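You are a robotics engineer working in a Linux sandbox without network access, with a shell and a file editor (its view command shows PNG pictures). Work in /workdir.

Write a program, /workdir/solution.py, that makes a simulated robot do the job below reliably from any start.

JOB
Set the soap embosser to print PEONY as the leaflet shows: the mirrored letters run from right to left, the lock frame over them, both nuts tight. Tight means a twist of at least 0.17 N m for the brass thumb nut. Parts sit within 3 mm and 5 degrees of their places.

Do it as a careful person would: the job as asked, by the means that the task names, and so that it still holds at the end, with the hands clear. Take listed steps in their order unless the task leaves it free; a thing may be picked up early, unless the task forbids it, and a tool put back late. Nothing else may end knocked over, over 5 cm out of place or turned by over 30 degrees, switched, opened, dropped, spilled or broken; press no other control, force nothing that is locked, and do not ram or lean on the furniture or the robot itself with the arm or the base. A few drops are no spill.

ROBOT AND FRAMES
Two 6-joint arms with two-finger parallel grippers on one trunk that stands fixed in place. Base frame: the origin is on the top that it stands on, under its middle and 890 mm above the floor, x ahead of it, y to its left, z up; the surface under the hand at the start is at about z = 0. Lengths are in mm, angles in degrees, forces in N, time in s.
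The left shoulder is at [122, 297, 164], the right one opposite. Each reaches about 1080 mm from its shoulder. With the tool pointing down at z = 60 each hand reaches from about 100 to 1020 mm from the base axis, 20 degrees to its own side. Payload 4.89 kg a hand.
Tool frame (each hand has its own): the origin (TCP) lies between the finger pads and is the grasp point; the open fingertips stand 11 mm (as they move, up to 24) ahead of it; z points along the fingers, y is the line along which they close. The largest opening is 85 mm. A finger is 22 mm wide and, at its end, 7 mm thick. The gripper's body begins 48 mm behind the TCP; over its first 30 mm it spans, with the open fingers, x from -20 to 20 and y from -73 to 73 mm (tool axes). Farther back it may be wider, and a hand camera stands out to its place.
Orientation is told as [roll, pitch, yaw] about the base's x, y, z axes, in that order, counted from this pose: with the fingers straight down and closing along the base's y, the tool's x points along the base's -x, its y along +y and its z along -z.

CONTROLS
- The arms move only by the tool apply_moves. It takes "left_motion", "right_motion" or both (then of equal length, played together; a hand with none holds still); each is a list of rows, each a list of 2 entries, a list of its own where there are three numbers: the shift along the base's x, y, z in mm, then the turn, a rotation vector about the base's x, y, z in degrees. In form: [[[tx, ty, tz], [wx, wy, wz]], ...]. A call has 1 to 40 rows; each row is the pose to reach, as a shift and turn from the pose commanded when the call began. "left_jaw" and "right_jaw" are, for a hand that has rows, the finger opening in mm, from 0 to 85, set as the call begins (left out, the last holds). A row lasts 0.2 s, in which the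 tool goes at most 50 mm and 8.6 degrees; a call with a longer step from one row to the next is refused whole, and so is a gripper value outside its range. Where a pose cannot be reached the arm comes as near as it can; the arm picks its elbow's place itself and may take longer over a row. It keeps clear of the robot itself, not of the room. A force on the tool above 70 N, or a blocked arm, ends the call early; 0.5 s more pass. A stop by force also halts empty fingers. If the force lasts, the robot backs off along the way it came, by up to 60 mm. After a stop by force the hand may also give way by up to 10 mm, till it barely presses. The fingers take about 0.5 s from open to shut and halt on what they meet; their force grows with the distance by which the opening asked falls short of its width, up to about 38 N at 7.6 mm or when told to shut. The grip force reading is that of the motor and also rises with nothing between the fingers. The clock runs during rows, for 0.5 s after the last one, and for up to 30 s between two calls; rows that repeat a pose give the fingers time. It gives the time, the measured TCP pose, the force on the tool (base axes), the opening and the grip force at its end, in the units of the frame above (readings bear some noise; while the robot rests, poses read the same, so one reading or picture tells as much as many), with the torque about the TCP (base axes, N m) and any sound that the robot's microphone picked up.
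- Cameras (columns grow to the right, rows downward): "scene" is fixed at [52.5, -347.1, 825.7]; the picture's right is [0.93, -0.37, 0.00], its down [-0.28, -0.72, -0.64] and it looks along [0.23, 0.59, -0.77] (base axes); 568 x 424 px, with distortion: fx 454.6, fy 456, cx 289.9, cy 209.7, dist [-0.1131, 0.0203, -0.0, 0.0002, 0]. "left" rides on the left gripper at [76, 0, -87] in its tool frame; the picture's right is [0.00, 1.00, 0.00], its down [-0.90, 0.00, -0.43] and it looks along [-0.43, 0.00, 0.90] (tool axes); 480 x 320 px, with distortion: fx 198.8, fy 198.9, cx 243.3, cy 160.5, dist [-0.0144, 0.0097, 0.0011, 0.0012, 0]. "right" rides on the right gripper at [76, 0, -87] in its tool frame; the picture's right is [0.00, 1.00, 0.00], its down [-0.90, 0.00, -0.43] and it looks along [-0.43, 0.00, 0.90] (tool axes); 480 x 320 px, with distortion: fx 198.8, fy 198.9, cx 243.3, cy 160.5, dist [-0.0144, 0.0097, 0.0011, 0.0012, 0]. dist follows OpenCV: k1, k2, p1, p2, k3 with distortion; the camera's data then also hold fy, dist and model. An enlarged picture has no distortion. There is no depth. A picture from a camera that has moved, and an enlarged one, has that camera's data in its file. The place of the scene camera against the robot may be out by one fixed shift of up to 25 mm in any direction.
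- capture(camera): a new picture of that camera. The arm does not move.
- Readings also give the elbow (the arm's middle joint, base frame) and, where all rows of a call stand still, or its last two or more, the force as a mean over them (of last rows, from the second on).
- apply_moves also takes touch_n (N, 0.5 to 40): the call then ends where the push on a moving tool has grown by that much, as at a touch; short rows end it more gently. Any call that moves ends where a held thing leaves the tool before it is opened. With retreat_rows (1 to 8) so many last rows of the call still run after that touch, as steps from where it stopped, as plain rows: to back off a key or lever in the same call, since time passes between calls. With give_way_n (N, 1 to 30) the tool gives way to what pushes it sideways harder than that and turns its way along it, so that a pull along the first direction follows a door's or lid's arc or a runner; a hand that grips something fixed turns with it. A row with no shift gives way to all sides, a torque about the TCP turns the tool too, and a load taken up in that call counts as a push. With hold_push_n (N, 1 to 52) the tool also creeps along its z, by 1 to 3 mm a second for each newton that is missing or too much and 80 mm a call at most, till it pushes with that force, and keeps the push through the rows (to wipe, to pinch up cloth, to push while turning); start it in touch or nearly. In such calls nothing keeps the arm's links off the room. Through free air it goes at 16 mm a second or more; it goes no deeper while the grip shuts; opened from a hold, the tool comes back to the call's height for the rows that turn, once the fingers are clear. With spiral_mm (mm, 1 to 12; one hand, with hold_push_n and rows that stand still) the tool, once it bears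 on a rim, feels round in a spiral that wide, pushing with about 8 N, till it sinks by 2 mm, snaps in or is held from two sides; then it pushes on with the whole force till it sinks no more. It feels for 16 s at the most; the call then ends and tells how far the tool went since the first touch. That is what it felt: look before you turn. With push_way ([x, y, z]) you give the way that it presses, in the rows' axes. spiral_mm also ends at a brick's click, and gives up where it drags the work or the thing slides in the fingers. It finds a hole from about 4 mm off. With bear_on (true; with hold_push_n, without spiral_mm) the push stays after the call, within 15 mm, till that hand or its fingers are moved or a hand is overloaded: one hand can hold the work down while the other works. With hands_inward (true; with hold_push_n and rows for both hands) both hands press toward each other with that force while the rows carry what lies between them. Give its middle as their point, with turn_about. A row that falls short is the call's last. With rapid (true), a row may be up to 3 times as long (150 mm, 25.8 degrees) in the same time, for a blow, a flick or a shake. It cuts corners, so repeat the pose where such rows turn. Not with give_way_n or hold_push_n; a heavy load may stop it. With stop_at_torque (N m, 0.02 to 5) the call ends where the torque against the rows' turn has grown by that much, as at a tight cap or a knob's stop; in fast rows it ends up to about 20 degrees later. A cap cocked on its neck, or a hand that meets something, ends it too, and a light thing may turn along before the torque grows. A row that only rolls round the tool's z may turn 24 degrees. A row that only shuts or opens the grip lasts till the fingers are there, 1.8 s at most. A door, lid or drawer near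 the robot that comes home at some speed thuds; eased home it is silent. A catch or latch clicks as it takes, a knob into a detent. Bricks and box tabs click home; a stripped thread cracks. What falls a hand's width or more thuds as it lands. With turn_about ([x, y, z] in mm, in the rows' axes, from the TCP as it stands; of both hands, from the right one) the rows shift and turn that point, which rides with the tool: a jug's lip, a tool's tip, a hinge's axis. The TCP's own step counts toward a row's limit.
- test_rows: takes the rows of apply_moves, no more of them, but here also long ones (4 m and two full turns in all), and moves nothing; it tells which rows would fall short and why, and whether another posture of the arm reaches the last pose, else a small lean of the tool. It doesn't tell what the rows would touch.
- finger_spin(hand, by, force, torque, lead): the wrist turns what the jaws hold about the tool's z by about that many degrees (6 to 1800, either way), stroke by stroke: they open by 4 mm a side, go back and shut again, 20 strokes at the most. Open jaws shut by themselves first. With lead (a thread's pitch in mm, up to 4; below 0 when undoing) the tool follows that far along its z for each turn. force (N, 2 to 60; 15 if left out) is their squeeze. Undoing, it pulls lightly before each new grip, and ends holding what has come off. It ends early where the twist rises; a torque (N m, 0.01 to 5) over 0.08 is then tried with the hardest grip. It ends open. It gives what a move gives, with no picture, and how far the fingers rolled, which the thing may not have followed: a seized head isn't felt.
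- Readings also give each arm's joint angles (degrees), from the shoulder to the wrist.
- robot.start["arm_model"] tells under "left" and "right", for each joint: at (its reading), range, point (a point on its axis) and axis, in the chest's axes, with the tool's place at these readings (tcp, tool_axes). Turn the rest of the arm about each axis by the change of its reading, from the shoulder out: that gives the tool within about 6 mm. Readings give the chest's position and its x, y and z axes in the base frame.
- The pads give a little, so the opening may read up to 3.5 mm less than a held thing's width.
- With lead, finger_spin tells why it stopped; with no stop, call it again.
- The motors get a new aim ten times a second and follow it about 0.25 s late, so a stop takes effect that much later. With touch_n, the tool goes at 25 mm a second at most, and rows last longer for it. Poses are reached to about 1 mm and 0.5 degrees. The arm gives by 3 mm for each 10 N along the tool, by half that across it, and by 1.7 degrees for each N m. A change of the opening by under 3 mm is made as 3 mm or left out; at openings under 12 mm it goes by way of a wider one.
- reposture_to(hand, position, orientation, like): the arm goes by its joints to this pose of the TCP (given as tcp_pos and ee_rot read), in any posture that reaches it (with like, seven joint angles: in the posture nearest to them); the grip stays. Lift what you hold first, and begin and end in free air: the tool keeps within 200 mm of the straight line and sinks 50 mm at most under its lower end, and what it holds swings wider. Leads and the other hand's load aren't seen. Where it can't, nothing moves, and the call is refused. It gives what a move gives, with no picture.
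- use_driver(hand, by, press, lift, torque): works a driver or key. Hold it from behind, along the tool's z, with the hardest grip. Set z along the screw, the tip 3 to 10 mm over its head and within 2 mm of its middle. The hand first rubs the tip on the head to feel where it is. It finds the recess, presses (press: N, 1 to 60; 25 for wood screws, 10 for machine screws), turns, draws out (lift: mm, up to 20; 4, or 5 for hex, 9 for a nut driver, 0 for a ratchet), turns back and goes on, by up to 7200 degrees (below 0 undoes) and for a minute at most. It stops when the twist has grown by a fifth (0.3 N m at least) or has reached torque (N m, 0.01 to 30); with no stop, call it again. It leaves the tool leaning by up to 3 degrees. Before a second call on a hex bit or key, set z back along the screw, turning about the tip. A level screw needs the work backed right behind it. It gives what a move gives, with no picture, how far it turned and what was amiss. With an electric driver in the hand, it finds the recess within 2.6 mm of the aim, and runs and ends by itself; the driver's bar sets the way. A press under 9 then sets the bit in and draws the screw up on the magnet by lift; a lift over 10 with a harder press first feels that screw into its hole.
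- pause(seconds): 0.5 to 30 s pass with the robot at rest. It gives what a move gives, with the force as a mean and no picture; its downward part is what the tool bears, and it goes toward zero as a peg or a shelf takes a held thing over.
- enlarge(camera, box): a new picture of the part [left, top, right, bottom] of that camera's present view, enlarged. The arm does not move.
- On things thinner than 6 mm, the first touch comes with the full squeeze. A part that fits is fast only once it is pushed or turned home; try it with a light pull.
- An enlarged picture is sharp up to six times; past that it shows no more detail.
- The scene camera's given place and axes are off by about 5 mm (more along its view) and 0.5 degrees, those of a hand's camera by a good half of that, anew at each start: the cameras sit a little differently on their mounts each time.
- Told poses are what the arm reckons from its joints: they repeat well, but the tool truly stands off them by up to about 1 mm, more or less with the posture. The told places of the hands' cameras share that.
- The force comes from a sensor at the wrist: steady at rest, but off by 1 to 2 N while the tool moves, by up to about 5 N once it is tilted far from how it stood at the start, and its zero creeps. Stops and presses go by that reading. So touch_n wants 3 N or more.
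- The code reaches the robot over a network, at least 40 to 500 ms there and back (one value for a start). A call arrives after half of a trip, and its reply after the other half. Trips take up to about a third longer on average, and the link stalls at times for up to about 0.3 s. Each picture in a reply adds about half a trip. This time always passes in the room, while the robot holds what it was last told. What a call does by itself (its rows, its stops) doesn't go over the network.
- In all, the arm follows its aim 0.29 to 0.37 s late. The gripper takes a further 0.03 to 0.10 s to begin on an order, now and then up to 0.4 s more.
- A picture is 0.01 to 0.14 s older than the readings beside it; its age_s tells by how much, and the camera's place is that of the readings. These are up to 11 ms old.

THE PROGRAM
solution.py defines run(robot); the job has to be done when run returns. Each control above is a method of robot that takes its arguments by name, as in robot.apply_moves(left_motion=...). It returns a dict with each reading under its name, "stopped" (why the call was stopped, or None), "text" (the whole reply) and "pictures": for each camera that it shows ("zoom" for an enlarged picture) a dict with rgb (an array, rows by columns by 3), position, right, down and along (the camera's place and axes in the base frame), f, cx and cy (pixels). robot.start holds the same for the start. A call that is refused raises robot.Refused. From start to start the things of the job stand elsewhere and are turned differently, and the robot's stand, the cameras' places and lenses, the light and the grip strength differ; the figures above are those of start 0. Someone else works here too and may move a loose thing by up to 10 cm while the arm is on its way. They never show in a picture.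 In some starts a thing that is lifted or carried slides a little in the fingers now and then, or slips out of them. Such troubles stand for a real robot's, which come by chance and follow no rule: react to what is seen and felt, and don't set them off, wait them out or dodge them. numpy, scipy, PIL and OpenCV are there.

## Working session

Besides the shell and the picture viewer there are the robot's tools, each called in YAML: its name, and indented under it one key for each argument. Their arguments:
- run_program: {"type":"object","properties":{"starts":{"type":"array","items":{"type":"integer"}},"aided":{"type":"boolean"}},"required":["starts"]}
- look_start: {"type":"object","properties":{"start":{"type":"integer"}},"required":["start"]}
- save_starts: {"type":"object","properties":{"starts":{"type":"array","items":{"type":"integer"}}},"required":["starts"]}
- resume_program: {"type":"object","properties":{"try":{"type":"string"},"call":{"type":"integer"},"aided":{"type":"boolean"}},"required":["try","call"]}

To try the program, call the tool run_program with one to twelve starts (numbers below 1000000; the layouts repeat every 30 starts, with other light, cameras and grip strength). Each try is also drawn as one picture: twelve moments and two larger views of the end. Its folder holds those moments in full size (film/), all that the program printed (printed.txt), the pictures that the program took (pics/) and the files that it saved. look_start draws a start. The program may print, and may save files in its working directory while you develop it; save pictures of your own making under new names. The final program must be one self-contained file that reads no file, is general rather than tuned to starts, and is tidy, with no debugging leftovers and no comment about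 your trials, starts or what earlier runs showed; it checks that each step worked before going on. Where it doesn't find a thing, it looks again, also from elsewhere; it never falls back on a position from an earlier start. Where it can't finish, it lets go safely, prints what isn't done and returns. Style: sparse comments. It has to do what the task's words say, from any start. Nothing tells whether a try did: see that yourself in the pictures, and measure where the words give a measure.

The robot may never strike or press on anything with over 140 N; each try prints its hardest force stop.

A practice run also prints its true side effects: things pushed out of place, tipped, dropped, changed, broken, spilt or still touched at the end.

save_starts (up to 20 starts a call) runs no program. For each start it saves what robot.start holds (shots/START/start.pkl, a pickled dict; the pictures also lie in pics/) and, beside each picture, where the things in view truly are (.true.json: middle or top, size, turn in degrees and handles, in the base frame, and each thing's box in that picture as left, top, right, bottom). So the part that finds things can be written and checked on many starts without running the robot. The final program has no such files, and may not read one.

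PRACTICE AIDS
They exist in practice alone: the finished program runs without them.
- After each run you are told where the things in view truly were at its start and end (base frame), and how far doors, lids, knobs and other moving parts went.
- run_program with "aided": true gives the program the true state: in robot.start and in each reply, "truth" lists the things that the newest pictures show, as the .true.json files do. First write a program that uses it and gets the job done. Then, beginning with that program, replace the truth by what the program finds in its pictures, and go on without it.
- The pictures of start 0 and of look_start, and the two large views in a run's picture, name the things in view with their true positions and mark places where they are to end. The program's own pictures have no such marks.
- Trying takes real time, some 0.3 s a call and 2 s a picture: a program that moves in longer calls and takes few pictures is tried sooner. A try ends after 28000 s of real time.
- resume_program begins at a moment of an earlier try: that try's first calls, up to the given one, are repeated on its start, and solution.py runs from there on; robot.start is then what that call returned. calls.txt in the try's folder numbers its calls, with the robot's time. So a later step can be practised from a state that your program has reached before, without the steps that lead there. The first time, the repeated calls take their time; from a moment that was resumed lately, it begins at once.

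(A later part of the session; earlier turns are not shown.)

```bash
cd /workdir; cat dev/p3_hand.py; cat dev/p5_debug.py; cat dev/x_drop.py
```

```text
# ---------------------------------------------------------------- motion

WRIST_RANGE, WRIST_OFFSET = 162, 134
NEAREST, ROOMY, FARTHEST, WRIST_HEIGHT = 248, 275, 900, 220


class Trouble(Exception):
    """A step did not work out."""


class Missing(Trouble):
    """A whole search came to nothing."""


class Hand:
    """One arm. A place is x, y, z, yaw, pitch, roll, with the yaw counted on as the wrist turns."""

    def __init__(self, robot, side, readings):
        self.robot, self.side, self.readings = robot, side, readings
        self.sign = 1 if side == "left" else -1
        self.axis = np.add(robot.start["arm_model"][side]["point"][0], robot.start["chest position"])[:2]
        self.lens, self.grey, self.calibrated, self.parked = np.zeros(9), np.zeros(2), False, False
        self.part, self.held = None, None
        self.whole = View(robot.start["pictures"][side], self.lens, [])
        self.camera = inv(self.T) @ self.whole.told

    def call(self, control, **arguments):
        reply = getattr(self.robot, control)(**arguments)
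        self.readings.update(reply)
        return reply

    def reading(self, name):
        return self.readings[f"{self.side}_{name}"]

    @property
    def gap(self):
        return self.reading("finger_gap")

    @property
    def place(self):
        roll, pitch, yaw = self.reading("ee_rot")
        joints = self.reading("joint angles")
        turned = self.sign * (joints[6] - joints[0])
        return np.r_[self.reading("tcp_pos"), turned + wrap(yaw - turned), pitch, roll]

    @property
    def T(self):
        return pose(*self.place)

    def easy_yaw(self, xy):
        """The yaw at which the wrist is in the middle of its range."""
        x, y = xy - self.axis
        return np.degrees(np.arctan2(y, x) + self.sign * np.arcsin(min(1, WRIST_OFFSET / np.hypot(x, y))))

    def place_of(self, T):
        roll, pitch, yaw = Rotation.from_matrix(T[:3, :3]).as_euler("xyz", degrees=True)
        easy = self.easy_yaw(T[:2, 3])
        return np.r_[T[:3, 3], easy + wrap(yaw - easy), pitch, roll]

    def strain(self, T):
        """How awkward a pose is; over 100 where it is out of range."""
        twist = abs(wrap(yaw_of(T) - self.easy_yaw(T[:2, 3])))
        distance = norm(apply(T, [0, 0, WRIST_HEIGHT])[:2] - self.axis)
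        out = twist > WRIST_RANGE or not NEAREST < distance < FARTHEST
        overhang = max(0, apply(T, [[-95, 0, 0], [0, -70, 0], [0, 70, 0]])[:, 0].max() - 410)
        stretch = max(0, distance - 750, ROOMY - distance)
        return 100 * out + (twist / WRIST_RANGE) ** 4 + overhang / 20 + stretch / 100

    def path(self, goals, step, turn, ease=False):
        """Places through the goals, bent outward where the wrist would come too near the shoulder."""
        places = [self.place]
        for goal in map(self.place_of, goals):
            fine = np.linspace(places[-1], goal, 50)
            up = Rotation.from_euler("ZYX", fine[:, 3:], degrees=True).apply([0, 0, WRIST_HEIGHT])
            out = (fine[:, :3] + up)[:, :2] - self.axis
            distance = norm(out, axis=1)
            fine[:, :2] += out * np.maximum(0, min(*distance[[0, -1]], ROOMY) / distance - 1)[:, None]
            steps = np.diff(fine, axis=0, prepend=fine[:1])
            length = np.maximum(norm(steps[:, :3], axis=1) / step, norm(steps[:, 3:], axis=1) / turn).cumsum()
            s = np.linspace(0, 1, int(length[-1] * (1.5 if ease else 1)) + 2)[1:]
            at = length[-1] * (3 * s ** 2 - 2 * s ** 3 if ease else s)
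            places += list(np.transpose([np.interp(at, length, column) for column in fine.T]))
        return places[1:]

    def rows(self, places):
        T = self.T
        turns = [Rotation.from_matrix(pose(*p)[:3, :3] @ T[:3, :3].T).as_rotvec(degrees=True) for p in places]
        return {f"{self.side}_motion": [[(p[:3] - T[:3, 3]).tolist(), w.tolist()] for p, w in zip(places, turns)]}

    def reaches(self, *goals):
        try:
            return "would fall short" not in self.robot.test_rows(**self.rows(self.path(goals, 250, 70)))["text"]
        except self.robot.Refused:
            return False

    def play(self, places, jaw=None, **options):
        """Moves through the places; tells whether something stopped the move."""
        if jaw is not None:
            options[f"{self.side}_jaw"] = jaw
        self.parked = False
        for first in range(0, len(places), 40):
            batch = places[first:first + 40]
            stopped = self.call("apply_moves", **self.rows(batch), **options)["stopped"]
            if self.part and self.gap < self.part.width / 2:
                self.part = None
                raise Trouble("it slipped out of the fingers")
            if stopped or norm(self.place[:3] - batch[-1][:3]) > 8:
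                return True
        return False

    def move(self, *goals, jaw=None):
        if self.play(self.path(goals, 42, 7.5, ease=True), jaw):
            why = self.readings["stopped"]
            if not why:
                self.back_out()
            raise Trouble(f"the {self.side} arm did not get there: {why or 'out of reach'}")

    def back_out(self):
        """Frees an arm that has come up against the robot's own body: outward, upward and upright."""
        out, (z, yaw) = self.place[:2] - self.axis, self.place[2:4]
        x, y = self.axis + out * max(1, ROOMY / norm(out))
        self.call("reposture_to", hand=self.side, position=[float(x), float(y), float(max(z, 160))],
                  orientation=[0, 0, float(wrap(yaw))], like=list(self.reading("joint angles")))

    def feel(self, goal, step, force=5.0):
        """Moves slowly; tells whether it touched something."""
        return self.play(self.path([goal], step, 1.0), touch_n=force)

    def grip(self, jaw):
        self.play([self.place] * 4, jaw)

    def rise(self, height):
        if self.place[2] < height - 2:
            self.move(raised(self.T, height - self.place[2]))

    def lift(self, height):
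        """Raises the held part's underside to that height."""
        self.rise(self.place[2] + height - (self.T @ self.held)[2, 3])

    def travel(self, goal, height, jaw=None):
        """Goes to goal, never across lower than height."""
        self.rise(height)
        self.move(raised(goal, max(0, height - goal[2, 3])), *([goal] if goal[2, 3] < height else []), jaw=jaw)

    def square_up(self, goal, slack):
        """Turns too small for the wrist to follow are made by turning away and back."""
        for _ in range(3):
            miss = wrap(yaw_of(goal) - yaw_of(self.T))
            if abs(miss) < slack:
                break
            if abs(miss) < 1.2:
                self.move(self.T @ pose(yaw=-np.sign(miss) * 1.5))
            self.move(goal)

    def park(self):
        if not self.parked:
            self.rise(120)
            if self.sign * self.place[1] < -100:
                self.move(pose(min(self.place[0], 360), -100 * self.sign, *self.place[2:4]))
            x, y, z = self.place[:3]
            self.move(pose(min(x, 360), y, max(z, 340), self.place[3]) if x < 400 else pose(x, y, max(z, 340)),
                      pose(400, self.sign * 286, 400), pose(330, self.sign * 250, 640))
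            self.parked = True

    def look(self, T, half_x, half_y, top=0.0):
        """An enlarged picture of the box of that size standing on T."""
        corners = [[x * half_x, y * half_y, z] for x in (-1, 1) for y in (-1, 1) for z in (0, top)]
        q = apply(inv(self.T @ self.camera @ nudge(self.lens)), apply(T, corners))
        size = np.array(self.whole.rgb.shape[1::-1])
        uv = np.clip(self.whole.centre + self.whole.f * q[:, :2] / np.maximum(q[:, 2:], 1), 0, size)
        half = size / 2 * np.clip((np.ptp(uv, axis=0) / size).max(), 1 / 6, 1)
        middle = np.clip((uv.min(0) + uv.max(0)) / 2, half, size - half)
        area = np.r_[middle - half, middle + half].round().astype(int).tolist()
        picture = self.call("enlarge", camera=self.side, box=area)["pictures"]["zoom"]
        return View(picture, self.lens, finger_boxes(self.T, self.gap), self.grey)


# ---- development only
import pickle, time, traceback
np.set_printoptions(precision=2, suppress=True, linewidth=200)
_log = open('log.txt', 'w'); _n = [0]; _calls = [0]; _t = [0]; _truth = {}
def _fmt(a):
    if isinstance(a, np.ndarray) and a.shape == (4, 4):
        e = Rotation.from_matrix(a[:3, :3]).as_euler('xyz', degrees=True)
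        return '<%.2f %.2f %.2f | %.2f %.2f %.2f>' % (*a[:3, 3], *e[::-1])
    if isinstance(a, (float, np.floating)): return '%.2f' % a
    return str(a)
def log(*a): print('[%d %.0fs p%d]' % (_calls[0], _t[0], _n[0]), *map(_fmt, a), file=_log, flush=True)
def show(v, model, T):
    local = model(apply(inv(T), v.eye)); P = apply(T, local[:, :3])
    v.rec['marks'] = (v.project(P), v.sees(P)); v.rec['fit'] = T; v.rec['blockers'] = v.blockers
    pickle.dump(v.rec, open('%03d.pkl' % v.rec['n'], 'wb'))
def state(j): log('STATE', dict(grey=[h.grey.round(3).tolist() for h in j.hands], lens=[h.lens.round(3).tolist() for h in j.hands], axis=[h.axis.round(1).tolist() for h in j.hands], parked=[h.parked for h in j.hands], hand=j.hands.index(j.hand), base=[*j.base[:2, 3].round(2).tolist(), 0, round(float(yaw_of(j.base)), 2)]))
def resumed(robot, S, letters=WORD, framed=False, nuts=0):
    class R:
        def __getattr__(s, k): return getattr(robot, k)
    r = R(); r.start = dict(robot.start)
    pics = {}
    for side in ('right', 'left'):
        rep = robot.capture(camera=side); pics[side] = rep['pictures'][side]; r.start.update(rep)
    r.start.update(robot.pause(seconds=0.5))
    r.start['pictures'] = pics; r.start['chest position'] = [0, 0, 0]
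    r.start['arm_model'] = {side: {'point': [[*a, 0]]} for side, a in zip(('right', 'left'), S['axis'])}
    j = Job(r)
    for h, l, p in zip(j.hands, S['lens'], S['parked']): h.lens, h.parked, h.calibrated = np.array(l), p, True
    for h, g in zip(j.hands, S.get('grey', [[-0.04, 0.04]] * 2)): h.grey = np.array(g)
    j.hand = j.hands[S['hand']]; j.base = pose(*S['base']); j.built.letters = list(letters); j.built.frame = pose(z=FRAME_SEAT) if framed else None; j.built.nuts = j.nuts[:nuts]
    return j
_look = Hand.look
def _look2(self, *a, **k):
    v = _look(self, *a, **k); _n[0] += 1
    v.rec = dict(self.readings['pictures']['zoom'], n=_n[0], hand=self.side, T=self.T, gap=self.gap, lens=self.lens, grey=self.grey, blockers=v.blockers,
                 held=self.held if self.part else None, truth=self.readings.get('truth'), asked=a)
    pickle.dump(v.rec, open('%03d.pkl' % _n[0], 'wb'))
    if self.part and v.rec['truth']:
        for t in v.rec['truth']:
            if ('block' in t['name'] or 'nut' in t['name'] or t['name'] == 'lock frame') and norm(np.array(t['centre']) - self.place[:3]) < 42:
                log('   truth in hand', t['name'], apply(inv(self.T), t['centre']).round(1), 'yaw', round(wrap(t['yaw'] - self.place[3], 180)), 'tilt', t.get('tilt'))
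    return v
Hand.look = _look2
_call = Hand.call
def _call2(self, control, **k):
    r = _call(self, control, **k); _calls[0] += 1; _t[0] = r.get('t', _t[0])
    if r.get('stopped') and 'as much as was asked' not in r['stopped'] and 'it sank' not in r['stopped']: log('STOPPED', control, r['stopped'], self.T, self.gap)
    for line_ in r['text'].split('\n'):
        if 'sound' in line_.lower() or 'heard' in line_.lower(): log('SOUND', line_)
    return r
Hand.call = _call2
_trouble = Trouble.__init__
def _trouble2(self, *a):
    _trouble(self, *a); log('TROUBLE', *a)
Trouble.__init__ = _trouble2
_run = run
def run(robot):
    try: _run(robot)
    except Exception:
        log(traceback.format_exc()); print(traceback.format_exc()[-600:])
    log('end, cpu', time.process_time())
_carry=Job.carry; _dropped=set()
def _carry2(self, hand):
    part=hand.part
    rng=np.random.default_rng(int(abs(self.base[0,3])//3)+int(abs(self.base[1,3]))+7*len(_dropped))
    if part.name not in _dropped:
        _dropped.add(part.name)
        seat=self.base@part.seat; goal=raised(seat,CARRY_Z-seat[2,3])@inv(hand.held)
        stops=[pose(x=min(0, 290 - T[0, 3])) @ T for T in (hand.T, goal)] if part.half[0]>50 else []
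        places=hand.path([*stops,goal],42,7.5,True); k=int(rng.integers(0,len(places)))
        if k: hand.play(places[:k])
        log('DROP',part.name,k,len(places),inv(self.base)@hand.T@hand.held); at=hand.place[:2]
        hand.part=None; hand.play(places[k:k+2],jaw=part.opening); hand.rise(100); v=hand.look(pose(*hand.place[:2]),120,120)
        for t in v.rec['truth'] or []:
            if norm(np.array(t['centre'][:2])-at)<130 and part.name[:8].lower().replace('nut at t','nut') in t['name']: log('   TRUTH',t['name'],t['centre'],t.get('tilt'),t.get('foot_top_z'))
        raise Trouble('dropped on purpose')
    return _carry(self,hand)
_steps=Job.steps_left; _skip=set()
_steps2=lambda self:[s for s in _steps(self) if s[0] not in _skip and 'tighten' not in s[0]]
_work=Job.work
def _work2(self):
    while self.steps_left() and len(_skip)<2:
        _work(self)
        if self.steps_left(): log('GIVEN UP',self.steps_left()[0][0]); _skip.add(self.steps_left()[0][0])
_run2=run
def run(robot):
    if 'truth' in robot.start: Job.carry,Job.steps_left,Job.work=_carry2,_steps2,_work2
    _run2(robot)
```

```bash
cd /workdir; cat dev/p1_model.py
```

```text
"""Sets the soap embosser to PEONY: letters into the pockets, lock frame over them, both nuts tight.

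Every part is located by fitting its edges to enlarged pictures of the hand cameras. A part's frame has
its origin in the middle of its underside. A hand's frame has z up and the camera on its -x side.
"""
import re
from collections import Counter
from copy import copy
from functools import lru_cache
from itertools import product

import cv2
import numpy as np
from numpy.linalg import inv, norm
from scipy.ndimage import gaussian_filter1d, maximum_filter
from scipy.spatial.transform import Rotation

WORD = "PEONY"

BASE_TOP, POCKET_FLOOR, PITCH = 20.0, 14.0, 17.0
STUD_X, STUD_TOP, THREAD = 78.1, 36.3, 1.0
BOARD_TOP, RAIL_TOP = 8.0, 15.0
BLOCK_X, BODY_Y, FOOT_Y = 6.84, 9.56, 13.05
FOOT_TOP, BODY_TOP, LETTER_TOP, STROKE, CAP = 7.0, 24.2, 26.35, 0.94, 0.6
FRAME_TOP, FRAME_SEAT = 8.0, 21.0
NUT_TOP, COLLAR_TOP, NUT_RADIUS = 15.0, 4.5, 12.5
BLOCK_TINT, TINT_SPREAD, SHADE, GLARE = (0.09, -0.18), (0.1, 0.06), 75, 240

# Strokes of the mirrored letters, in halves of a letter's width and height.
STROKES = {
    "P": [[(1, -1), (1, 1), (-.5, 1), (-1, .7), (-1, .2), (-.5, -.1), (1, -.1)]],
    "E": [[(-1, 1), (1, 1), (1, -1), (-1, -1)], [(1, 0), (-.5, 0)]],
    "O": [[(.5, 1), (-.5, 1), (-1, .6), (-1, -.6), (-.5, -1), (.5, -1), (1, -.6), (1, .6), (.5, 1)]],
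    "N": [[(-1, 1), (-1, -1), (1, 1), (1, -1)]],
    "Y": [[(-1, 1), (0, 0), (1, 1)], [(0, 0), (0, -1)]],
    "T": [[(-1, 1), (1, 1)], [(0, 1), (0, -1)]],
    "L": [[(1, 1), (1, -1), (-1, -1)]],
    "M": [[(-1, -1), (-1, 1), (0, -.1), (1, 1), (1, -1)]],
}
SAME_UPSIDE_DOWN = "ON"


# ---------------------------------------------------------------- geometry

def wrap(angle, period=360):
    return (angle + period / 2) % period - period / 2


def pose(x=0.0, y=0.0, z=0.0, yaw=0.0, pitch=0.0, roll=0.0):
    T = np.eye(4)
    T[:3, :3] = Rotation.from_euler("xyz", [roll, pitch, yaw], degrees=True).as_matrix()
    T[:3, 3] = x, y, z
    return T


def nudge(step):
    T = np.eye(4)
    T[:3, :3] = cv2.Rodrigues(np.radians(step[3:6]))[0]
    T[:3, 3] = step[:3]
    return T


def apply(T, points):
    return np.asarray(points, float) @ T[:3, :3].T + T[:3, 3]


def yaw_of(T):
    return np.degrees(np.arctan2(T[1, 0] - T[0, 1], T[0, 0] + T[1, 1]))


def lean_of(T):
    return np.degrees(np.arcsin(-T[2, 0]))


def apart(A, B):
    """Distance and angle between two poses."""
    D = inv(A) @ B
    return norm(D[:3, 3]), np.degrees(Rotation.from_matrix(D[:3, :3]).magnitude())


def raised(T, dz):
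    return pose(z=dz) @ T


def box(T, low, high):
    return inv(T), np.array(low, float), np.array(high, float)


def hidden(eye, points, boxes):
    """Which points lie behind one of the boxes, seen from the eye."""
    out = np.zeros(points.shape[:-1], bool)
    for into, low, high in boxes:
        start = apply(into, eye)
        ray = apply(into, points) - start + 1e-9
        a, b = (low - start) / ray, (high - start) / ray
        enter, leave = np.minimum(a, b).max(-1), np.maximum(a, b).min(-1)
        out |= (enter < leave) & (enter < 1) & (leave > 0)
    return out


# ---------------------------------------------------------------- edge models
# An edge sample is a row: point, tangent, outward direction, and the sign of the outward
# change of brightness (0 where it may be either).

def line(a, b, outward, sign, step, trim=0.0):
    a, b = np.array(a, float), np.array(b, float)
    length = norm(b - a)
    along = (b - a) / length
    s = np.linspace(trim, length - trim, max(2, int(length / step)))
    return np.c_[a + s[:, None] * along, np.tile([*along, *outward, sign], (len(s), 1))]


def rectangle(x, z, half_x, half_y, sign, step, trim):
    sides = []
    for k in (-1, 1):
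        sides.append(line([x - half_x, k * half_y, z], [x + half_x, k * half_y, z], [0, k, 0], sign, step, trim))
        sides.append(line([x + k * half_x, -half_y, z], [x + k * half_x, half_y, z], [k, 0, 0], sign, step, trim))
    return np.vstack(sides)


def ring(x, z, radius, sign, count):
    a = np.arange(count) * 2 * np.pi / count
    c, s, o = np.cos(a), np.sin(a), np.zeros(count)
    return np.c_[x + radius * c, radius * s, o + z, -s, c, o, c, s, o, o + sign]


def facing(edges, eye):
    return ((eye - edges[:, :3]) * edges[:, 6:9]).sum(1) > 0


def moved(T, edges):
    R = T[:3, :3].T
    return np.c_[apply(T, edges[:, :3]), edges[:, 3:6] @ R, edges[:, 6:9] @ R, edges[:, 9]]


@lru_cache(None)
def strokes(letter):
    paths = [np.array(path) * [4.33, 6.86] for path in STROKES[letter]]
    return [(a, b) for path in paths for a, b in zip(path, path[1:])]


def stroke_distance(letter, xy):
    out = np.inf
    for a, b in strokes(letter):
        s = np.clip((xy - a) @ (b - a) / ((b - a) @ (b - a)), 0, 1)
        out = np.minimum(out, norm(xy - a - s[..., None] * (b - a), axis=-1))
    return out


@lru_cache(None)
def letter_outline(letter):
    sides = []
    for a, b in strokes(letter):
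        along = (b - a) / norm(b - a)
        across = np.array([-along[1], along[0]])
        for n in (across, -across):
            sides.append(line([*(a + STROKE * n), 0], [*(b + STROKE * n), 0], [*n, 0], 1, 0.6, 0.2))
        for end, n in ((a - CAP * along, -along), (b + CAP * along, along)):
            sides.append(line([*(end - 0.4 * across), 0], [*(end + 0.4 * across), 0], [*n, 0], 1, 0.25))
    return np.vstack(sides)


def letter_edges(letter, eye):
    """The outline of the raised letter; it is darker than the block's top."""
    edges = letter_outline(letter).copy()
    if eye[2] < LETTER_TOP + 20:
        return edges[:0]
    edges[:, 2] = np.where(facing(edges, eye), BODY_TOP, LETTER_TOP)
    beside = edges[:, :3] + 0.6 * edges[:, 6:9]
    ray = (eye - beside) / (eye - beside)[:, 2:]
    keep = np.ones(len(edges), bool)
    for z in np.linspace(LETTER_TOP, BODY_TOP, 4):
        xy = (beside + ray * (z - beside[:, 2:]))[:, :2]
        keep &= stroke_distance(letter, xy) > STROKE + 0.4
    inside = ([BLOCK_X, BODY_Y] - abs(xy)).min(1)
    edges[inside < 0, 9] = 0
    return edges[keep & ((inside > 0.5) | (inside < -0.7))]


BLOCK_BOXES = (([-BLOCK_X, -BODY_Y, FOOT_TOP], [BLOCK_X, BODY_Y, BODY_TOP]),
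               ([-BLOCK_X, -FOOT_Y, 0.75], [BLOCK_X, FOOT_Y, FOOT_TOP]))


def block_boxes(T):
    return [box(T, [-BLOCK_X, -BODY_Y, 0], [BLOCK_X, BODY_Y, LETTER_TOP]), box(T, *BLOCK_BOXES[1])]


def block_outline(eye, rounding=0.7):
    """The outline of a block's body and foot against what lies behind them."""
    axes, sides = np.eye(3), []
    for low, high in BLOCK_BOXES:
        middle, half = np.add(high, low) / 2, np.subtract(high, low) / 2
        for a, i, j in ((0, 1, 2), (1, 2, 0), (2, 0, 1)):
            for u, v in ((1, 1), (1, -1), (-1, 1), (-1, -1)):
                core = middle + u * axes[i] * (half[i] - rounding) + v * axes[j] * (half[j] - rounding)
                sight = eye - core
                if (u * sight[i] > 0) == (v * sight[j] > 0):
                    continue
                n = np.cross(axes[a], sight)
                n *= np.sign(u * n[i] + v * n[j]) / norm(n)
                ends = [core + rounding * n + k * half[a] * axes[a] for k in (-1, 1)]
                sides.append(line(*ends, n, 0, 0.7, 1.4))
    edges = np.vstack(sides)
    beside = edges[:, :3] + 0.7 * edges[:, 6:9]
    own = [box(np.eye(4), *b) for b in BLOCK_BOXES] + [box(np.eye(4), [-6.2, -8.2, 9], [6.2, 8.2, LETTER_TOP])]
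    return edges[~hidden(eye, eye + 2 * (beside - eye), own)]


def block_model(letter):
    return lambda eye: np.vstack([letter_edges(letter, eye), block_outline(eye)])


FRAME_EDGES = np.vstack([rectangle(0, FRAME_TOP, 92, 19.7, 0, 2, 2), rectangle(0, FRAME_TOP, 42, 10.7, 1, 1.5, 1.5),
                         ring(-STUD_X, FRAME_TOP, 3.9, 1, 24), ring(STUD_X, FRAME_TOP, 3.9, 1, 24)])
NUT_EDGES = np.vstack([ring(0, NUT_TOP, 11.75, 0, 64), ring(0, NUT_TOP, 3.33, 1, 32)])
BASE_EDGES = rectangle(0, BASE_TOP, 100, 35, 0, 2.5, 3)


def frame_model(eye):
    return FRAME_EDGES


def nut_model(eye):
    return NUT_EDGES


def nut_outline(eye):
    """The rims and flanks of a nut's knurled disc and collar, seen from any side."""
    sides = []
    for low, high, radius in ((COLLAR_TOP, NUT_TOP, 12.0), (0, COLLAR_TOP, 7.3)):
        for z, open_face in ((low, eye[2] < low), (high, eye[2] > high)):
            rim = ring(0, z, radius, 0, int(5 * radius))
            sides.append(rim[facing(rim, eye) | open_face])
        if norm(eye[:2]) > 2 * radius:
            for k in (-1, 1):
                a = np.arctan2(eye[1], eye[0]) + k * np.arccos(radius / norm(eye[:2]))
                n = np.array([np.cos(a), np.sin(a), 0])
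                sides.append(line(radius * n + [0, 0, low], radius * n + [0, 0, high], n, 0, 0.7, 0.7))
    sides += [ring(0, z, 3.33, 1, 24) for z in (0, NUT_TOP) if (eye[2] - z) * (z - 1) > 0.4 * norm(eye) * abs(z - 1)]
    edges = np.vstack(sides)
    own = [box(pose(yaw=a), [-r, -0.41 * r, low], [r, 0.41 * r, high]) for a in (0, 45, 90, 135)
           for low, high, r in ((COLLAR_TOP + 0.2, NUT_TOP - 0.2, 11), (0.2, COLLAR_TOP, 6.6))]
    return edges[~hidden(eye, edges[:, :3], own)]


def frame_boxes(T):
    return [box(T, [-92.5, y, 0], [92.5, y + 10.3, FRAME_TOP]) for y in (-20.4, 10.1)] + \
           [box(T, [x, -20.4, 0], [x + 51, 20.4, FRAME_TOP]) for x in (-92.5, 41.5)]


def nut_boxes(T):
    return [box(T @ pose(yaw=a), [-12.5, -5.5, 0], [12.5, 5.5, NUT_TOP]) for a in (0, 45, 90, 135)]


def pocket(letter):
    return pose(x=(2 - WORD.index(letter)) * PITCH, z=POCKET_FLOOR)


class Assembly:
    """What has been put on the base so far, and how that looks."""

    def __init__(self):
        self.letters, self.frame, self.nuts = [], None, []

    def boxes(self, T):
        out = [b for c in self.letters for b in block_boxes(T @ pocket(c))]
        out += [] if self.frame is None else frame_boxes(T @ self.frame)
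        return out + [b for nut in self.nuts for b in nut_boxes(T @ raised(nut.seat, nut.height))]

    def solids(self, T):
        return [box(T, [-100, -35, 0], [100, 35, BASE_TOP])] + self.boxes(T)

    def model(self, eye):
        lower = rectangle(0, 0.4, 100, 35, 0, 5, 3)
        edges = [BASE_EDGES, lower[facing(lower, eye)]] + [ring(k * STUD_X, STUD_TOP, 2.0, 0, 24) for k in (-1, 1)]
        edges += [rectangle(pocket(c)[0, 3], BASE_TOP, 7.97, 14.18, 1, 1.5, 1.0)
                  for c in WORD if c not in self.letters]
        if self.frame is not None:
            edges.append(moved(self.frame, rectangle(0, FRAME_TOP + 0.05, 92, 19.7, 0, 4, 2)))
        edges = np.vstack(edges)
        edges = [edges[~hidden(eye, edges[:, :3], self.boxes(np.eye(4)))]]
        edges += [moved(pocket(c), letter_edges(c, eye - pocket(c)[:3, 3]))[::5] for c in self.letters]
        return np.vstack(edges)
```

```bash
cd /workdir; cat dev/p2_vision.py
```

```text
# ---------------------------------------------------------------- vision

def fingertip(gap):
    """How far the fingertips stand below the TCP."""
    return np.interp(gap, [0, 19, 25, 40, 60, 85], [24.3, 24.2, 24.0, 22.7, 19.0, 11.0])


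def finger_boxes(T, gap):
    tip, inner = -fingertip(gap), gap / 2 - 0.9
    out = [box(T, [-22, -75, 38], [22, 75, 120])]
    for side in (T, T @ pose(yaw=180)):
        out += [box(side, [-8.5, inner - 0.4, tip - 0.5], [8.5, inner + 9, tip + 8]),
                box(side, [-11.5, inner - 0.4, tip + 6], [11.5, inner + 10, 40]),
                box(side, [-14, inner + 3, tip + 11], [14, inner + 21, 40]),
                box(side, [-20, inner + 3, 12], [20, 75, 40])]
    return out


class View:
    """An enlarged picture. The lens corrections are: shift, turn, focal length and centre (both in %)."""

    def __init__(self, picture, lens, blockers, grey=0.0):
        self.rgb = picture["rgb"].astype(np.float32)
        self.told = np.eye(4)
        axes = np.array([picture["right"], picture["down"], picture["along"]]).T
        self.told[:3, :3] = Rotation.from_matrix(axes).as_matrix()
        self.told[:3, 3] = picture["position"]
        self.f = picture["f"]
        self.centre = np.array([picture["cx"], picture["cy"]]) - 0.5
        self.lens, self.blockers, self.solids, self.grey = lens, blockers, [], grey

    @property
    def eye(self):
        return apply(self.told, self.lens[:3])

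    def project(self, points, lens=None):
        lens = self.lens if lens is None else lens
        q = apply(inv(self.told @ nudge(lens)), points)
        return self.centre + self.f * ((1 + lens[6] / 100) * q[..., :2] / np.maximum(q[..., 2:], 1) + lens[7:] / 100)

    def sees(self, points, margin=3):
        uv = self.project(points)
        inside = ((uv >= margin) & (uv < np.array(self.rgb.shape[1::-1]) - margin)).all(-1)
        return inside & ~hidden(self.eye, points, self.blockers + self.solids)

    def sample(self, uv):
        uv = uv.astype(np.float32)
        return cv2.remap(self.rgb, uv[..., 0], uv[..., 1], cv2.INTER_LINEAR, borderMode=cv2.BORDER_REPLICATE)

    def flatten(self, T, half_x, half_y, res):
        """The picture laid onto the xy plane of T (columns along x): colours, points, and what is in view."""
        x, y = np.meshgrid(*[np.arange(-int(h / res), int(h / res) + 1) * res for h in (half_x, half_y)])
        points = apply(T, np.dstack([x, y, 0 * x]))
        blur = 0.4 * res * self.f / norm(T[:3, 3] - self.eye)
        uv = self.project(points).astype(np.float32)
        rgb = cv2.GaussianBlur(self.rgb, (0, 0), blur) if blur > 0.6 else self.rgb
        flat = cv2.remap(rgb, uv[..., 0], uv[..., 1], cv2.INTER_LINEAR, borderMode=cv2.BORDER_REPLICATE)
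        return flat, points, self.sees(points)

    def colour(self, T, half_x, half_y):
        return np.median(self.flatten(T, half_x, half_y, 1.0)[0], axis=(0, 1))

    def tint(self, rgb):
        """The logarithms of red and blue against green, less those of the base's grey."""
        return np.log((rgb[..., [0, 2]] + 3) / (rgb[..., 1:2] + 3)) - self.grey

    def cream(self, rgb):
        return np.exp(-norm((self.tint(rgb) - BLOCK_TINT) / TINT_SPREAD, axis=-1) ** 2)

    def trace(self, model, T, reach):
        """For each visible sample of the model, the strongest edge within reach (mm) across it."""
        local = model(apply(inv(T), self.eye))
        local = local[self.sees(apply(T, local[:, :3]))]
        if len(local) == 0:
            return None
        edges = moved(T, local)
        uv = self.project(edges[:, :3])
        along = self.project(edges[:, :3] + 0.1 * edges[:, 3:6]) - uv
        along /= norm(along, axis=1)[:, None] + 1e-9
        across = np.c_[-along[:, 1], along[:, 0]]
        outward = self.project(edges[:, :3] + 0.1 * edges[:, 6:9]) - uv
        across *= np.where((outward * across).sum(1) < 0, -1, 1)[:, None]
        scale = self.f / norm(edges[:, :3] - self.eye, axis=1)
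        width = np.maximum(reach * scale, 1.5)[:, None]
        s = np.arange(-np.ceil(width.max()) - 3, np.ceil(width.max()) + 3.1, 0.5)
        profile = sum(self.sample(uv[:, None] + s[None, :, None] * across[:, None] + k * along[:, None])
                      for k in (-1.5, 0, 1.5)) / 3
        slope = 2 * gaussian_filter1d(profile, 1.8, axis=1, order=1)
        sign = local[:, 9:]
        strength = np.where(sign == 0, norm(slope, axis=2) / 3 ** 0.5, sign * slope.mean(2))
        peak = (strength >= np.roll(strength, 1, 1)) & (strength > np.roll(strength, -1, 1)) & (abs(s) <= width)
        merit = np.where(peak, np.sqrt(np.maximum(strength, 0)) * np.exp(-0.5 * (s / width) ** 2), 0)
        k, rows = merit.argmax(1).clip(1, len(s) - 2), np.arange(len(uv))
        a, b, c = strength[rows, k - 1], strength[rows, k], strength[rows, k + 1]
        offset = s[k] + 0.25 * np.clip((a - c) / (a - 2 * b + c - 1e-9), -1, 1)
        found = (merit.max(1) > 0) & (b > 0.8 + 0.012 * profile[rows, k].mean(1))
        return Trace(self, local[:, :3], uv + offset[:, None] * across, across, 0.3 + 0.05 * scale, scale, found)


class Trace:
    """Edges found in one view, each paired with its point of the model."""

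    def __init__(self, view, points, uv, across, noise, scale, found):
        self.view, self.directions = view, across.T @ across
        self.points, self.uv, self.across = points[found], uv[found], across[found]
        self.noise, self.scale = noise[found], scale[found]

    def misses(self, T, lens=None):
        return ((self.view.project(apply(T, self.points), lens) - self.uv) * self.across).sum(1) / self.noise


def adjust(misses, x, sigma, spread):
    """Robust least squares on the misses, with the prior x = 0 +- sigma."""
    for _ in range(4):
        r = misses(x)
        J = np.array([misses(x + 1e-3 * e) - r for e in np.eye(len(x))]).T / 1e-3
        w = 0.15 / (1 + (r / spread) ** 2)
        x = x - np.linalg.solve(J.T @ (w[:, None] * J) + np.diag(sigma ** -2), J.T @ (w * r) + x / sigma ** 2)
    return x


def support(traces, T):
    """The share of the visible model that has an edge where it belongs, in the direction where that is least."""
    shares = []
    for t in traces:
        good = t.across[abs(t.misses(T)) * t.noise < 0.6 + 0.25 * t.scale]
        shares.append(np.linalg.eigvals(np.linalg.solve(t.directions + 2 * np.eye(2), good.T @ good)).real.min())
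    return np.mean(shares)


def fit(views, model, start, sigma, reaches=(2.0, 1.0, 0.5, 0.3)):
    """The pose near start (+- sigma, in its own axes) at which the model fits the views, and its support."""
    x, sigma = np.zeros(6), np.array(sigma, float)
    for reach in reaches:
        traces = [t for t in (v.trace(model, start @ nudge(x), reach) for v in views) if t]
        if sum(len(t.uv) for t in traces) < 12:
            return start, 0.0
        spread = np.concatenate([np.maximum(1, 0.35 * reach * t.scale / t.noise) for t in traces])
        x = adjust(lambda y: np.concatenate([t.misses(start @ nudge(y)) for t in traces]), x, sigma, spread)
    return start @ nudge(x), support(traces, start @ nudge(x))


def best(fits):
    return max(fits, key=lambda f: f[1])


def fit_base(view, model, guess, sigma):
    """The base has many parallel edges, so the fit is begun from several places."""
    rough, _ = fit([view], model, guess, sigma, (6, 3, 1.5))
    starts = [rough @ pose(x=x) for x in (0, -PITCH, PITCH)] + [guess]
    found = best(fit([view], model, T, sigma, (2, 1.2, 0.7, 0.4)) for T in starts)
    if found[1] < 0.55:
        starts = [guess @ pose(x, y) for x in (-6, 0, 6) for y in (-6, 0, 6)]
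        found = best([found] + [fit([view], model, T, sigma, (3, 1.5, 0.8, 0.4)) for T in starts])
    return found


def calibrate(views, model, start):
    """The camera's corrections and the base's pose, from views of the base at several turns and heights."""
    sigma = np.array([5, 5, 0.01, 0.05, 0.05, 3, 3, 3, 5, 0.5, 0.5, 0.5, 1.0, 0.5, 0.5])
    x = np.r_[np.zeros(6), views[0].lens]
    poses = [fit_base(v, model, start, (5, 5, 6, 0.3, 0.3, 2))[0] for v in views]
    for reach in (1.5, 1.5, 0.8, 0.5, 0.3):
        traces = [t for t in (v.trace(model, T, reach) for v, T in zip(views, poses)) if t]
        if len(traces) < len(views):
            return views[0].lens, start, 0.0
        spread = np.concatenate([np.maximum(1, reach * t.scale / t.noise / 2) for t in traces])
        for factor in (5, 1):
            x = adjust(lambda y: np.concatenate([t.misses(start @ nudge(y), y[6:]) for t in traces]),
                       x, sigma, factor * spread)
        poses = [start @ nudge(x)] * len(views)
        for v in views:
            v.lens = x[6:]
    return x[6:], poses[0], support(traces, poses[0])


def peaks(score, size, count, least):
    rows, cols = np.nonzero((score == maximum_filter(score, size)) & (score > least))
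    order = np.argsort(-score[rows, cols])[:count]
    return list(zip(rows[order], cols[order]))


def edge_field(view, T, half, res, floor):
    """Edges on the xy plane of T as complex numbers of length up to 1 and twice their angle; and the points."""
    flat, points, seen = view.flatten(T, *half, res)
    flat = cv2.GaussianBlur(flat, (0, 0), 0.7)
    gradient = cv2.Sobel(flat, cv2.CV_32F, 1, 0) / 8 + 1j * cv2.Sobel(flat, cv2.CV_32F, 0, 1) / 8
    field = (gradient ** 2).mean(2) / ((abs(gradient) ** 2).mean(2) + (1.5 + floor * flat.mean(2)) ** 2)
    return (field * cv2.erode(seen.astype(np.uint8), np.ones((3, 3)))).astype(np.complex64), points


def search(view, edges, centre, half, res, yaws, count=3):
    """Likely poses of a level part: its edges, all at one height, matched by direction over an area."""
    top = np.median(edges[:, 2])
    edges = edges[abs(edges[:, 2] - top) < 1]
    field, points = edge_field(view, raised(pose(*centre), top), half, res, 0.02)
    weight = 1 / ((edges[:, 6:8] @ edges[:, 6:8].T) ** 2).sum(1) / 2
    radius = int(norm(edges[:, :2], axis=1).max() / res) + 2
    top_score, top_yaw = np.full(field.shape, -1.0), np.zeros(field.shape)
    for yaw in yaws:
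        turned = moved(pose(yaw=yaw), edges)
        kernel = np.zeros((2 * radius + 1,) * 2, np.complex64)
        cols, rows = (np.round(turned[:, :2] / res).astype(int) + radius).T
        np.add.at(kernel, (rows, cols), weight * (turned[:, 6] + 1j * turned[:, 7]) ** 2)
        score = sum(cv2.filter2D(part(field).copy(), -1, part(kernel).copy(), borderType=cv2.BORDER_CONSTANT)
                    for part in (np.real, np.imag))
        top_yaw[score > top_score] = yaw
        top_score = np.maximum(top_score, score)
    return [pose(*points[p][:2], centre[2], top_yaw[p]) for p in peaks(top_score, int(12 / res), count, 0.1)]


def ink(rgb):
    """Two measures of a letter's paint: dark, and purple."""
    r, g, b = np.moveaxis(rgb, -1, 0)
    return [-g, (r + b - 2 * g) / (r + g + b + 30)]


def paint_share(view, T, half_x, half_y):
    return (ink(view.flatten(T, half_x, half_y, 0.5)[0])[1] > 0.16).mean()


def brass(rgb):
    return ((rgb[..., 1] - rgb[..., 2]) / (rgb.sum(-1) + 30) > 0.14).astype(np.float32)


@lru_cache(None)
def letter_template(letter):
    xy = np.dstack(np.meshgrid(np.arange(-12, 13) * 0.5, np.arange(-18, 19) * 0.5))
    return np.clip((STROKE + 0.7 - stroke_distance(letter, xy)) / 1.0, 0, 1).astype(np.float32)


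def read_letter(view, centre):
    """The letter that shows best on an upright block near centre: (score, letter, pose)."""
    flat, _, _ = view.flatten(raised(pose(*centre), (BODY_TOP + LETTER_TOP) / 2), 20, 20, 0.5)
    channels, found = np.dstack(ink(flat)), (-1.0, None, None)
    for yaw in range(0, 360, 6):
        R = pose(yaw=yaw)[:2, :2]
        turned = cv2.warpAffine(channels, np.c_[R, 40 - R @ [22, 28]], (45, 57), None,
                                cv2.INTER_LINEAR | cv2.WARP_INVERSE_MAP)
        for letter in STROKES:
            score = sum(cv2.matchTemplate(turned[..., k].copy(), letter_template(letter), cv2.TM_CCOEFF_NORMED)
                        for k in (0, 1)) / 2
            _, top, _, at = cv2.minMaxLoc(score)
            if top > found[0]:
                found = top, letter, pose(*centre, yaw) @ pose(*(np.array(at) - 10) * 0.5)
    return found


def spot_letters(view, centre, half):
    """All upright blocks in an area: a list of (score, letter, pose)."""
    flat, points, seen = view.flatten(raised(pose(*centre), BODY_TOP), *half, 0.7)
    dark, purple = ink(cv2.GaussianBlur(flat, (0, 0), 0.7))
    disc = cv2.getStructuringElement(cv2.MORPH_ELLIPSE, (9, 9))
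    pale = cv2.morphologyEx(-dark, cv2.MORPH_CLOSE, disc)
    lines = (pale + dark) / (pale + 20) * cv2.morphologyEx(purple, cv2.MORPH_TOPHAT, disc) * seen
    score = cv2.GaussianBlur(lines, (0, 0), 7)
    found = [read_letter(view, [*points[p][:2], centre[2]]) for p in peaks(score, 15, 20, 0.1 * score.max())]
    return sorted([f for f in found if f[0] > 0.55], key=lambda f: -f[0])


def spot_colour(view, centre, half, measure):
    """The places in an area where a thing of about a part's size has that colour."""
    flat, points, seen = view.flatten(raised(pose(*centre), 10), *half, 1.0)
    share = cv2.GaussianBlur(measure(cv2.GaussianBlur(flat, (0, 0), 1)) * seen, (0, 0), 7)
    return [pose(*points[p][:2], centre[2]) for p in peaks(share, 17, 16, 0.15)]


def clutter(view, centre, half, res):
    """A map of the edges in an area, and its points. What is out of view counts half."""
    flat, points, seen = view.flatten(pose(*centre), *half, res)
    flat = cv2.GaussianBlur(flat, (0, 0), 0.7)
    slope = norm(np.dstack(np.gradient(flat, axis=(0, 1))), axis=2) / (flat.mean(2) + 20)
    return np.where(seen, np.clip(slope / 0.1 - 0.5, 0, 1), 0.5), points
```

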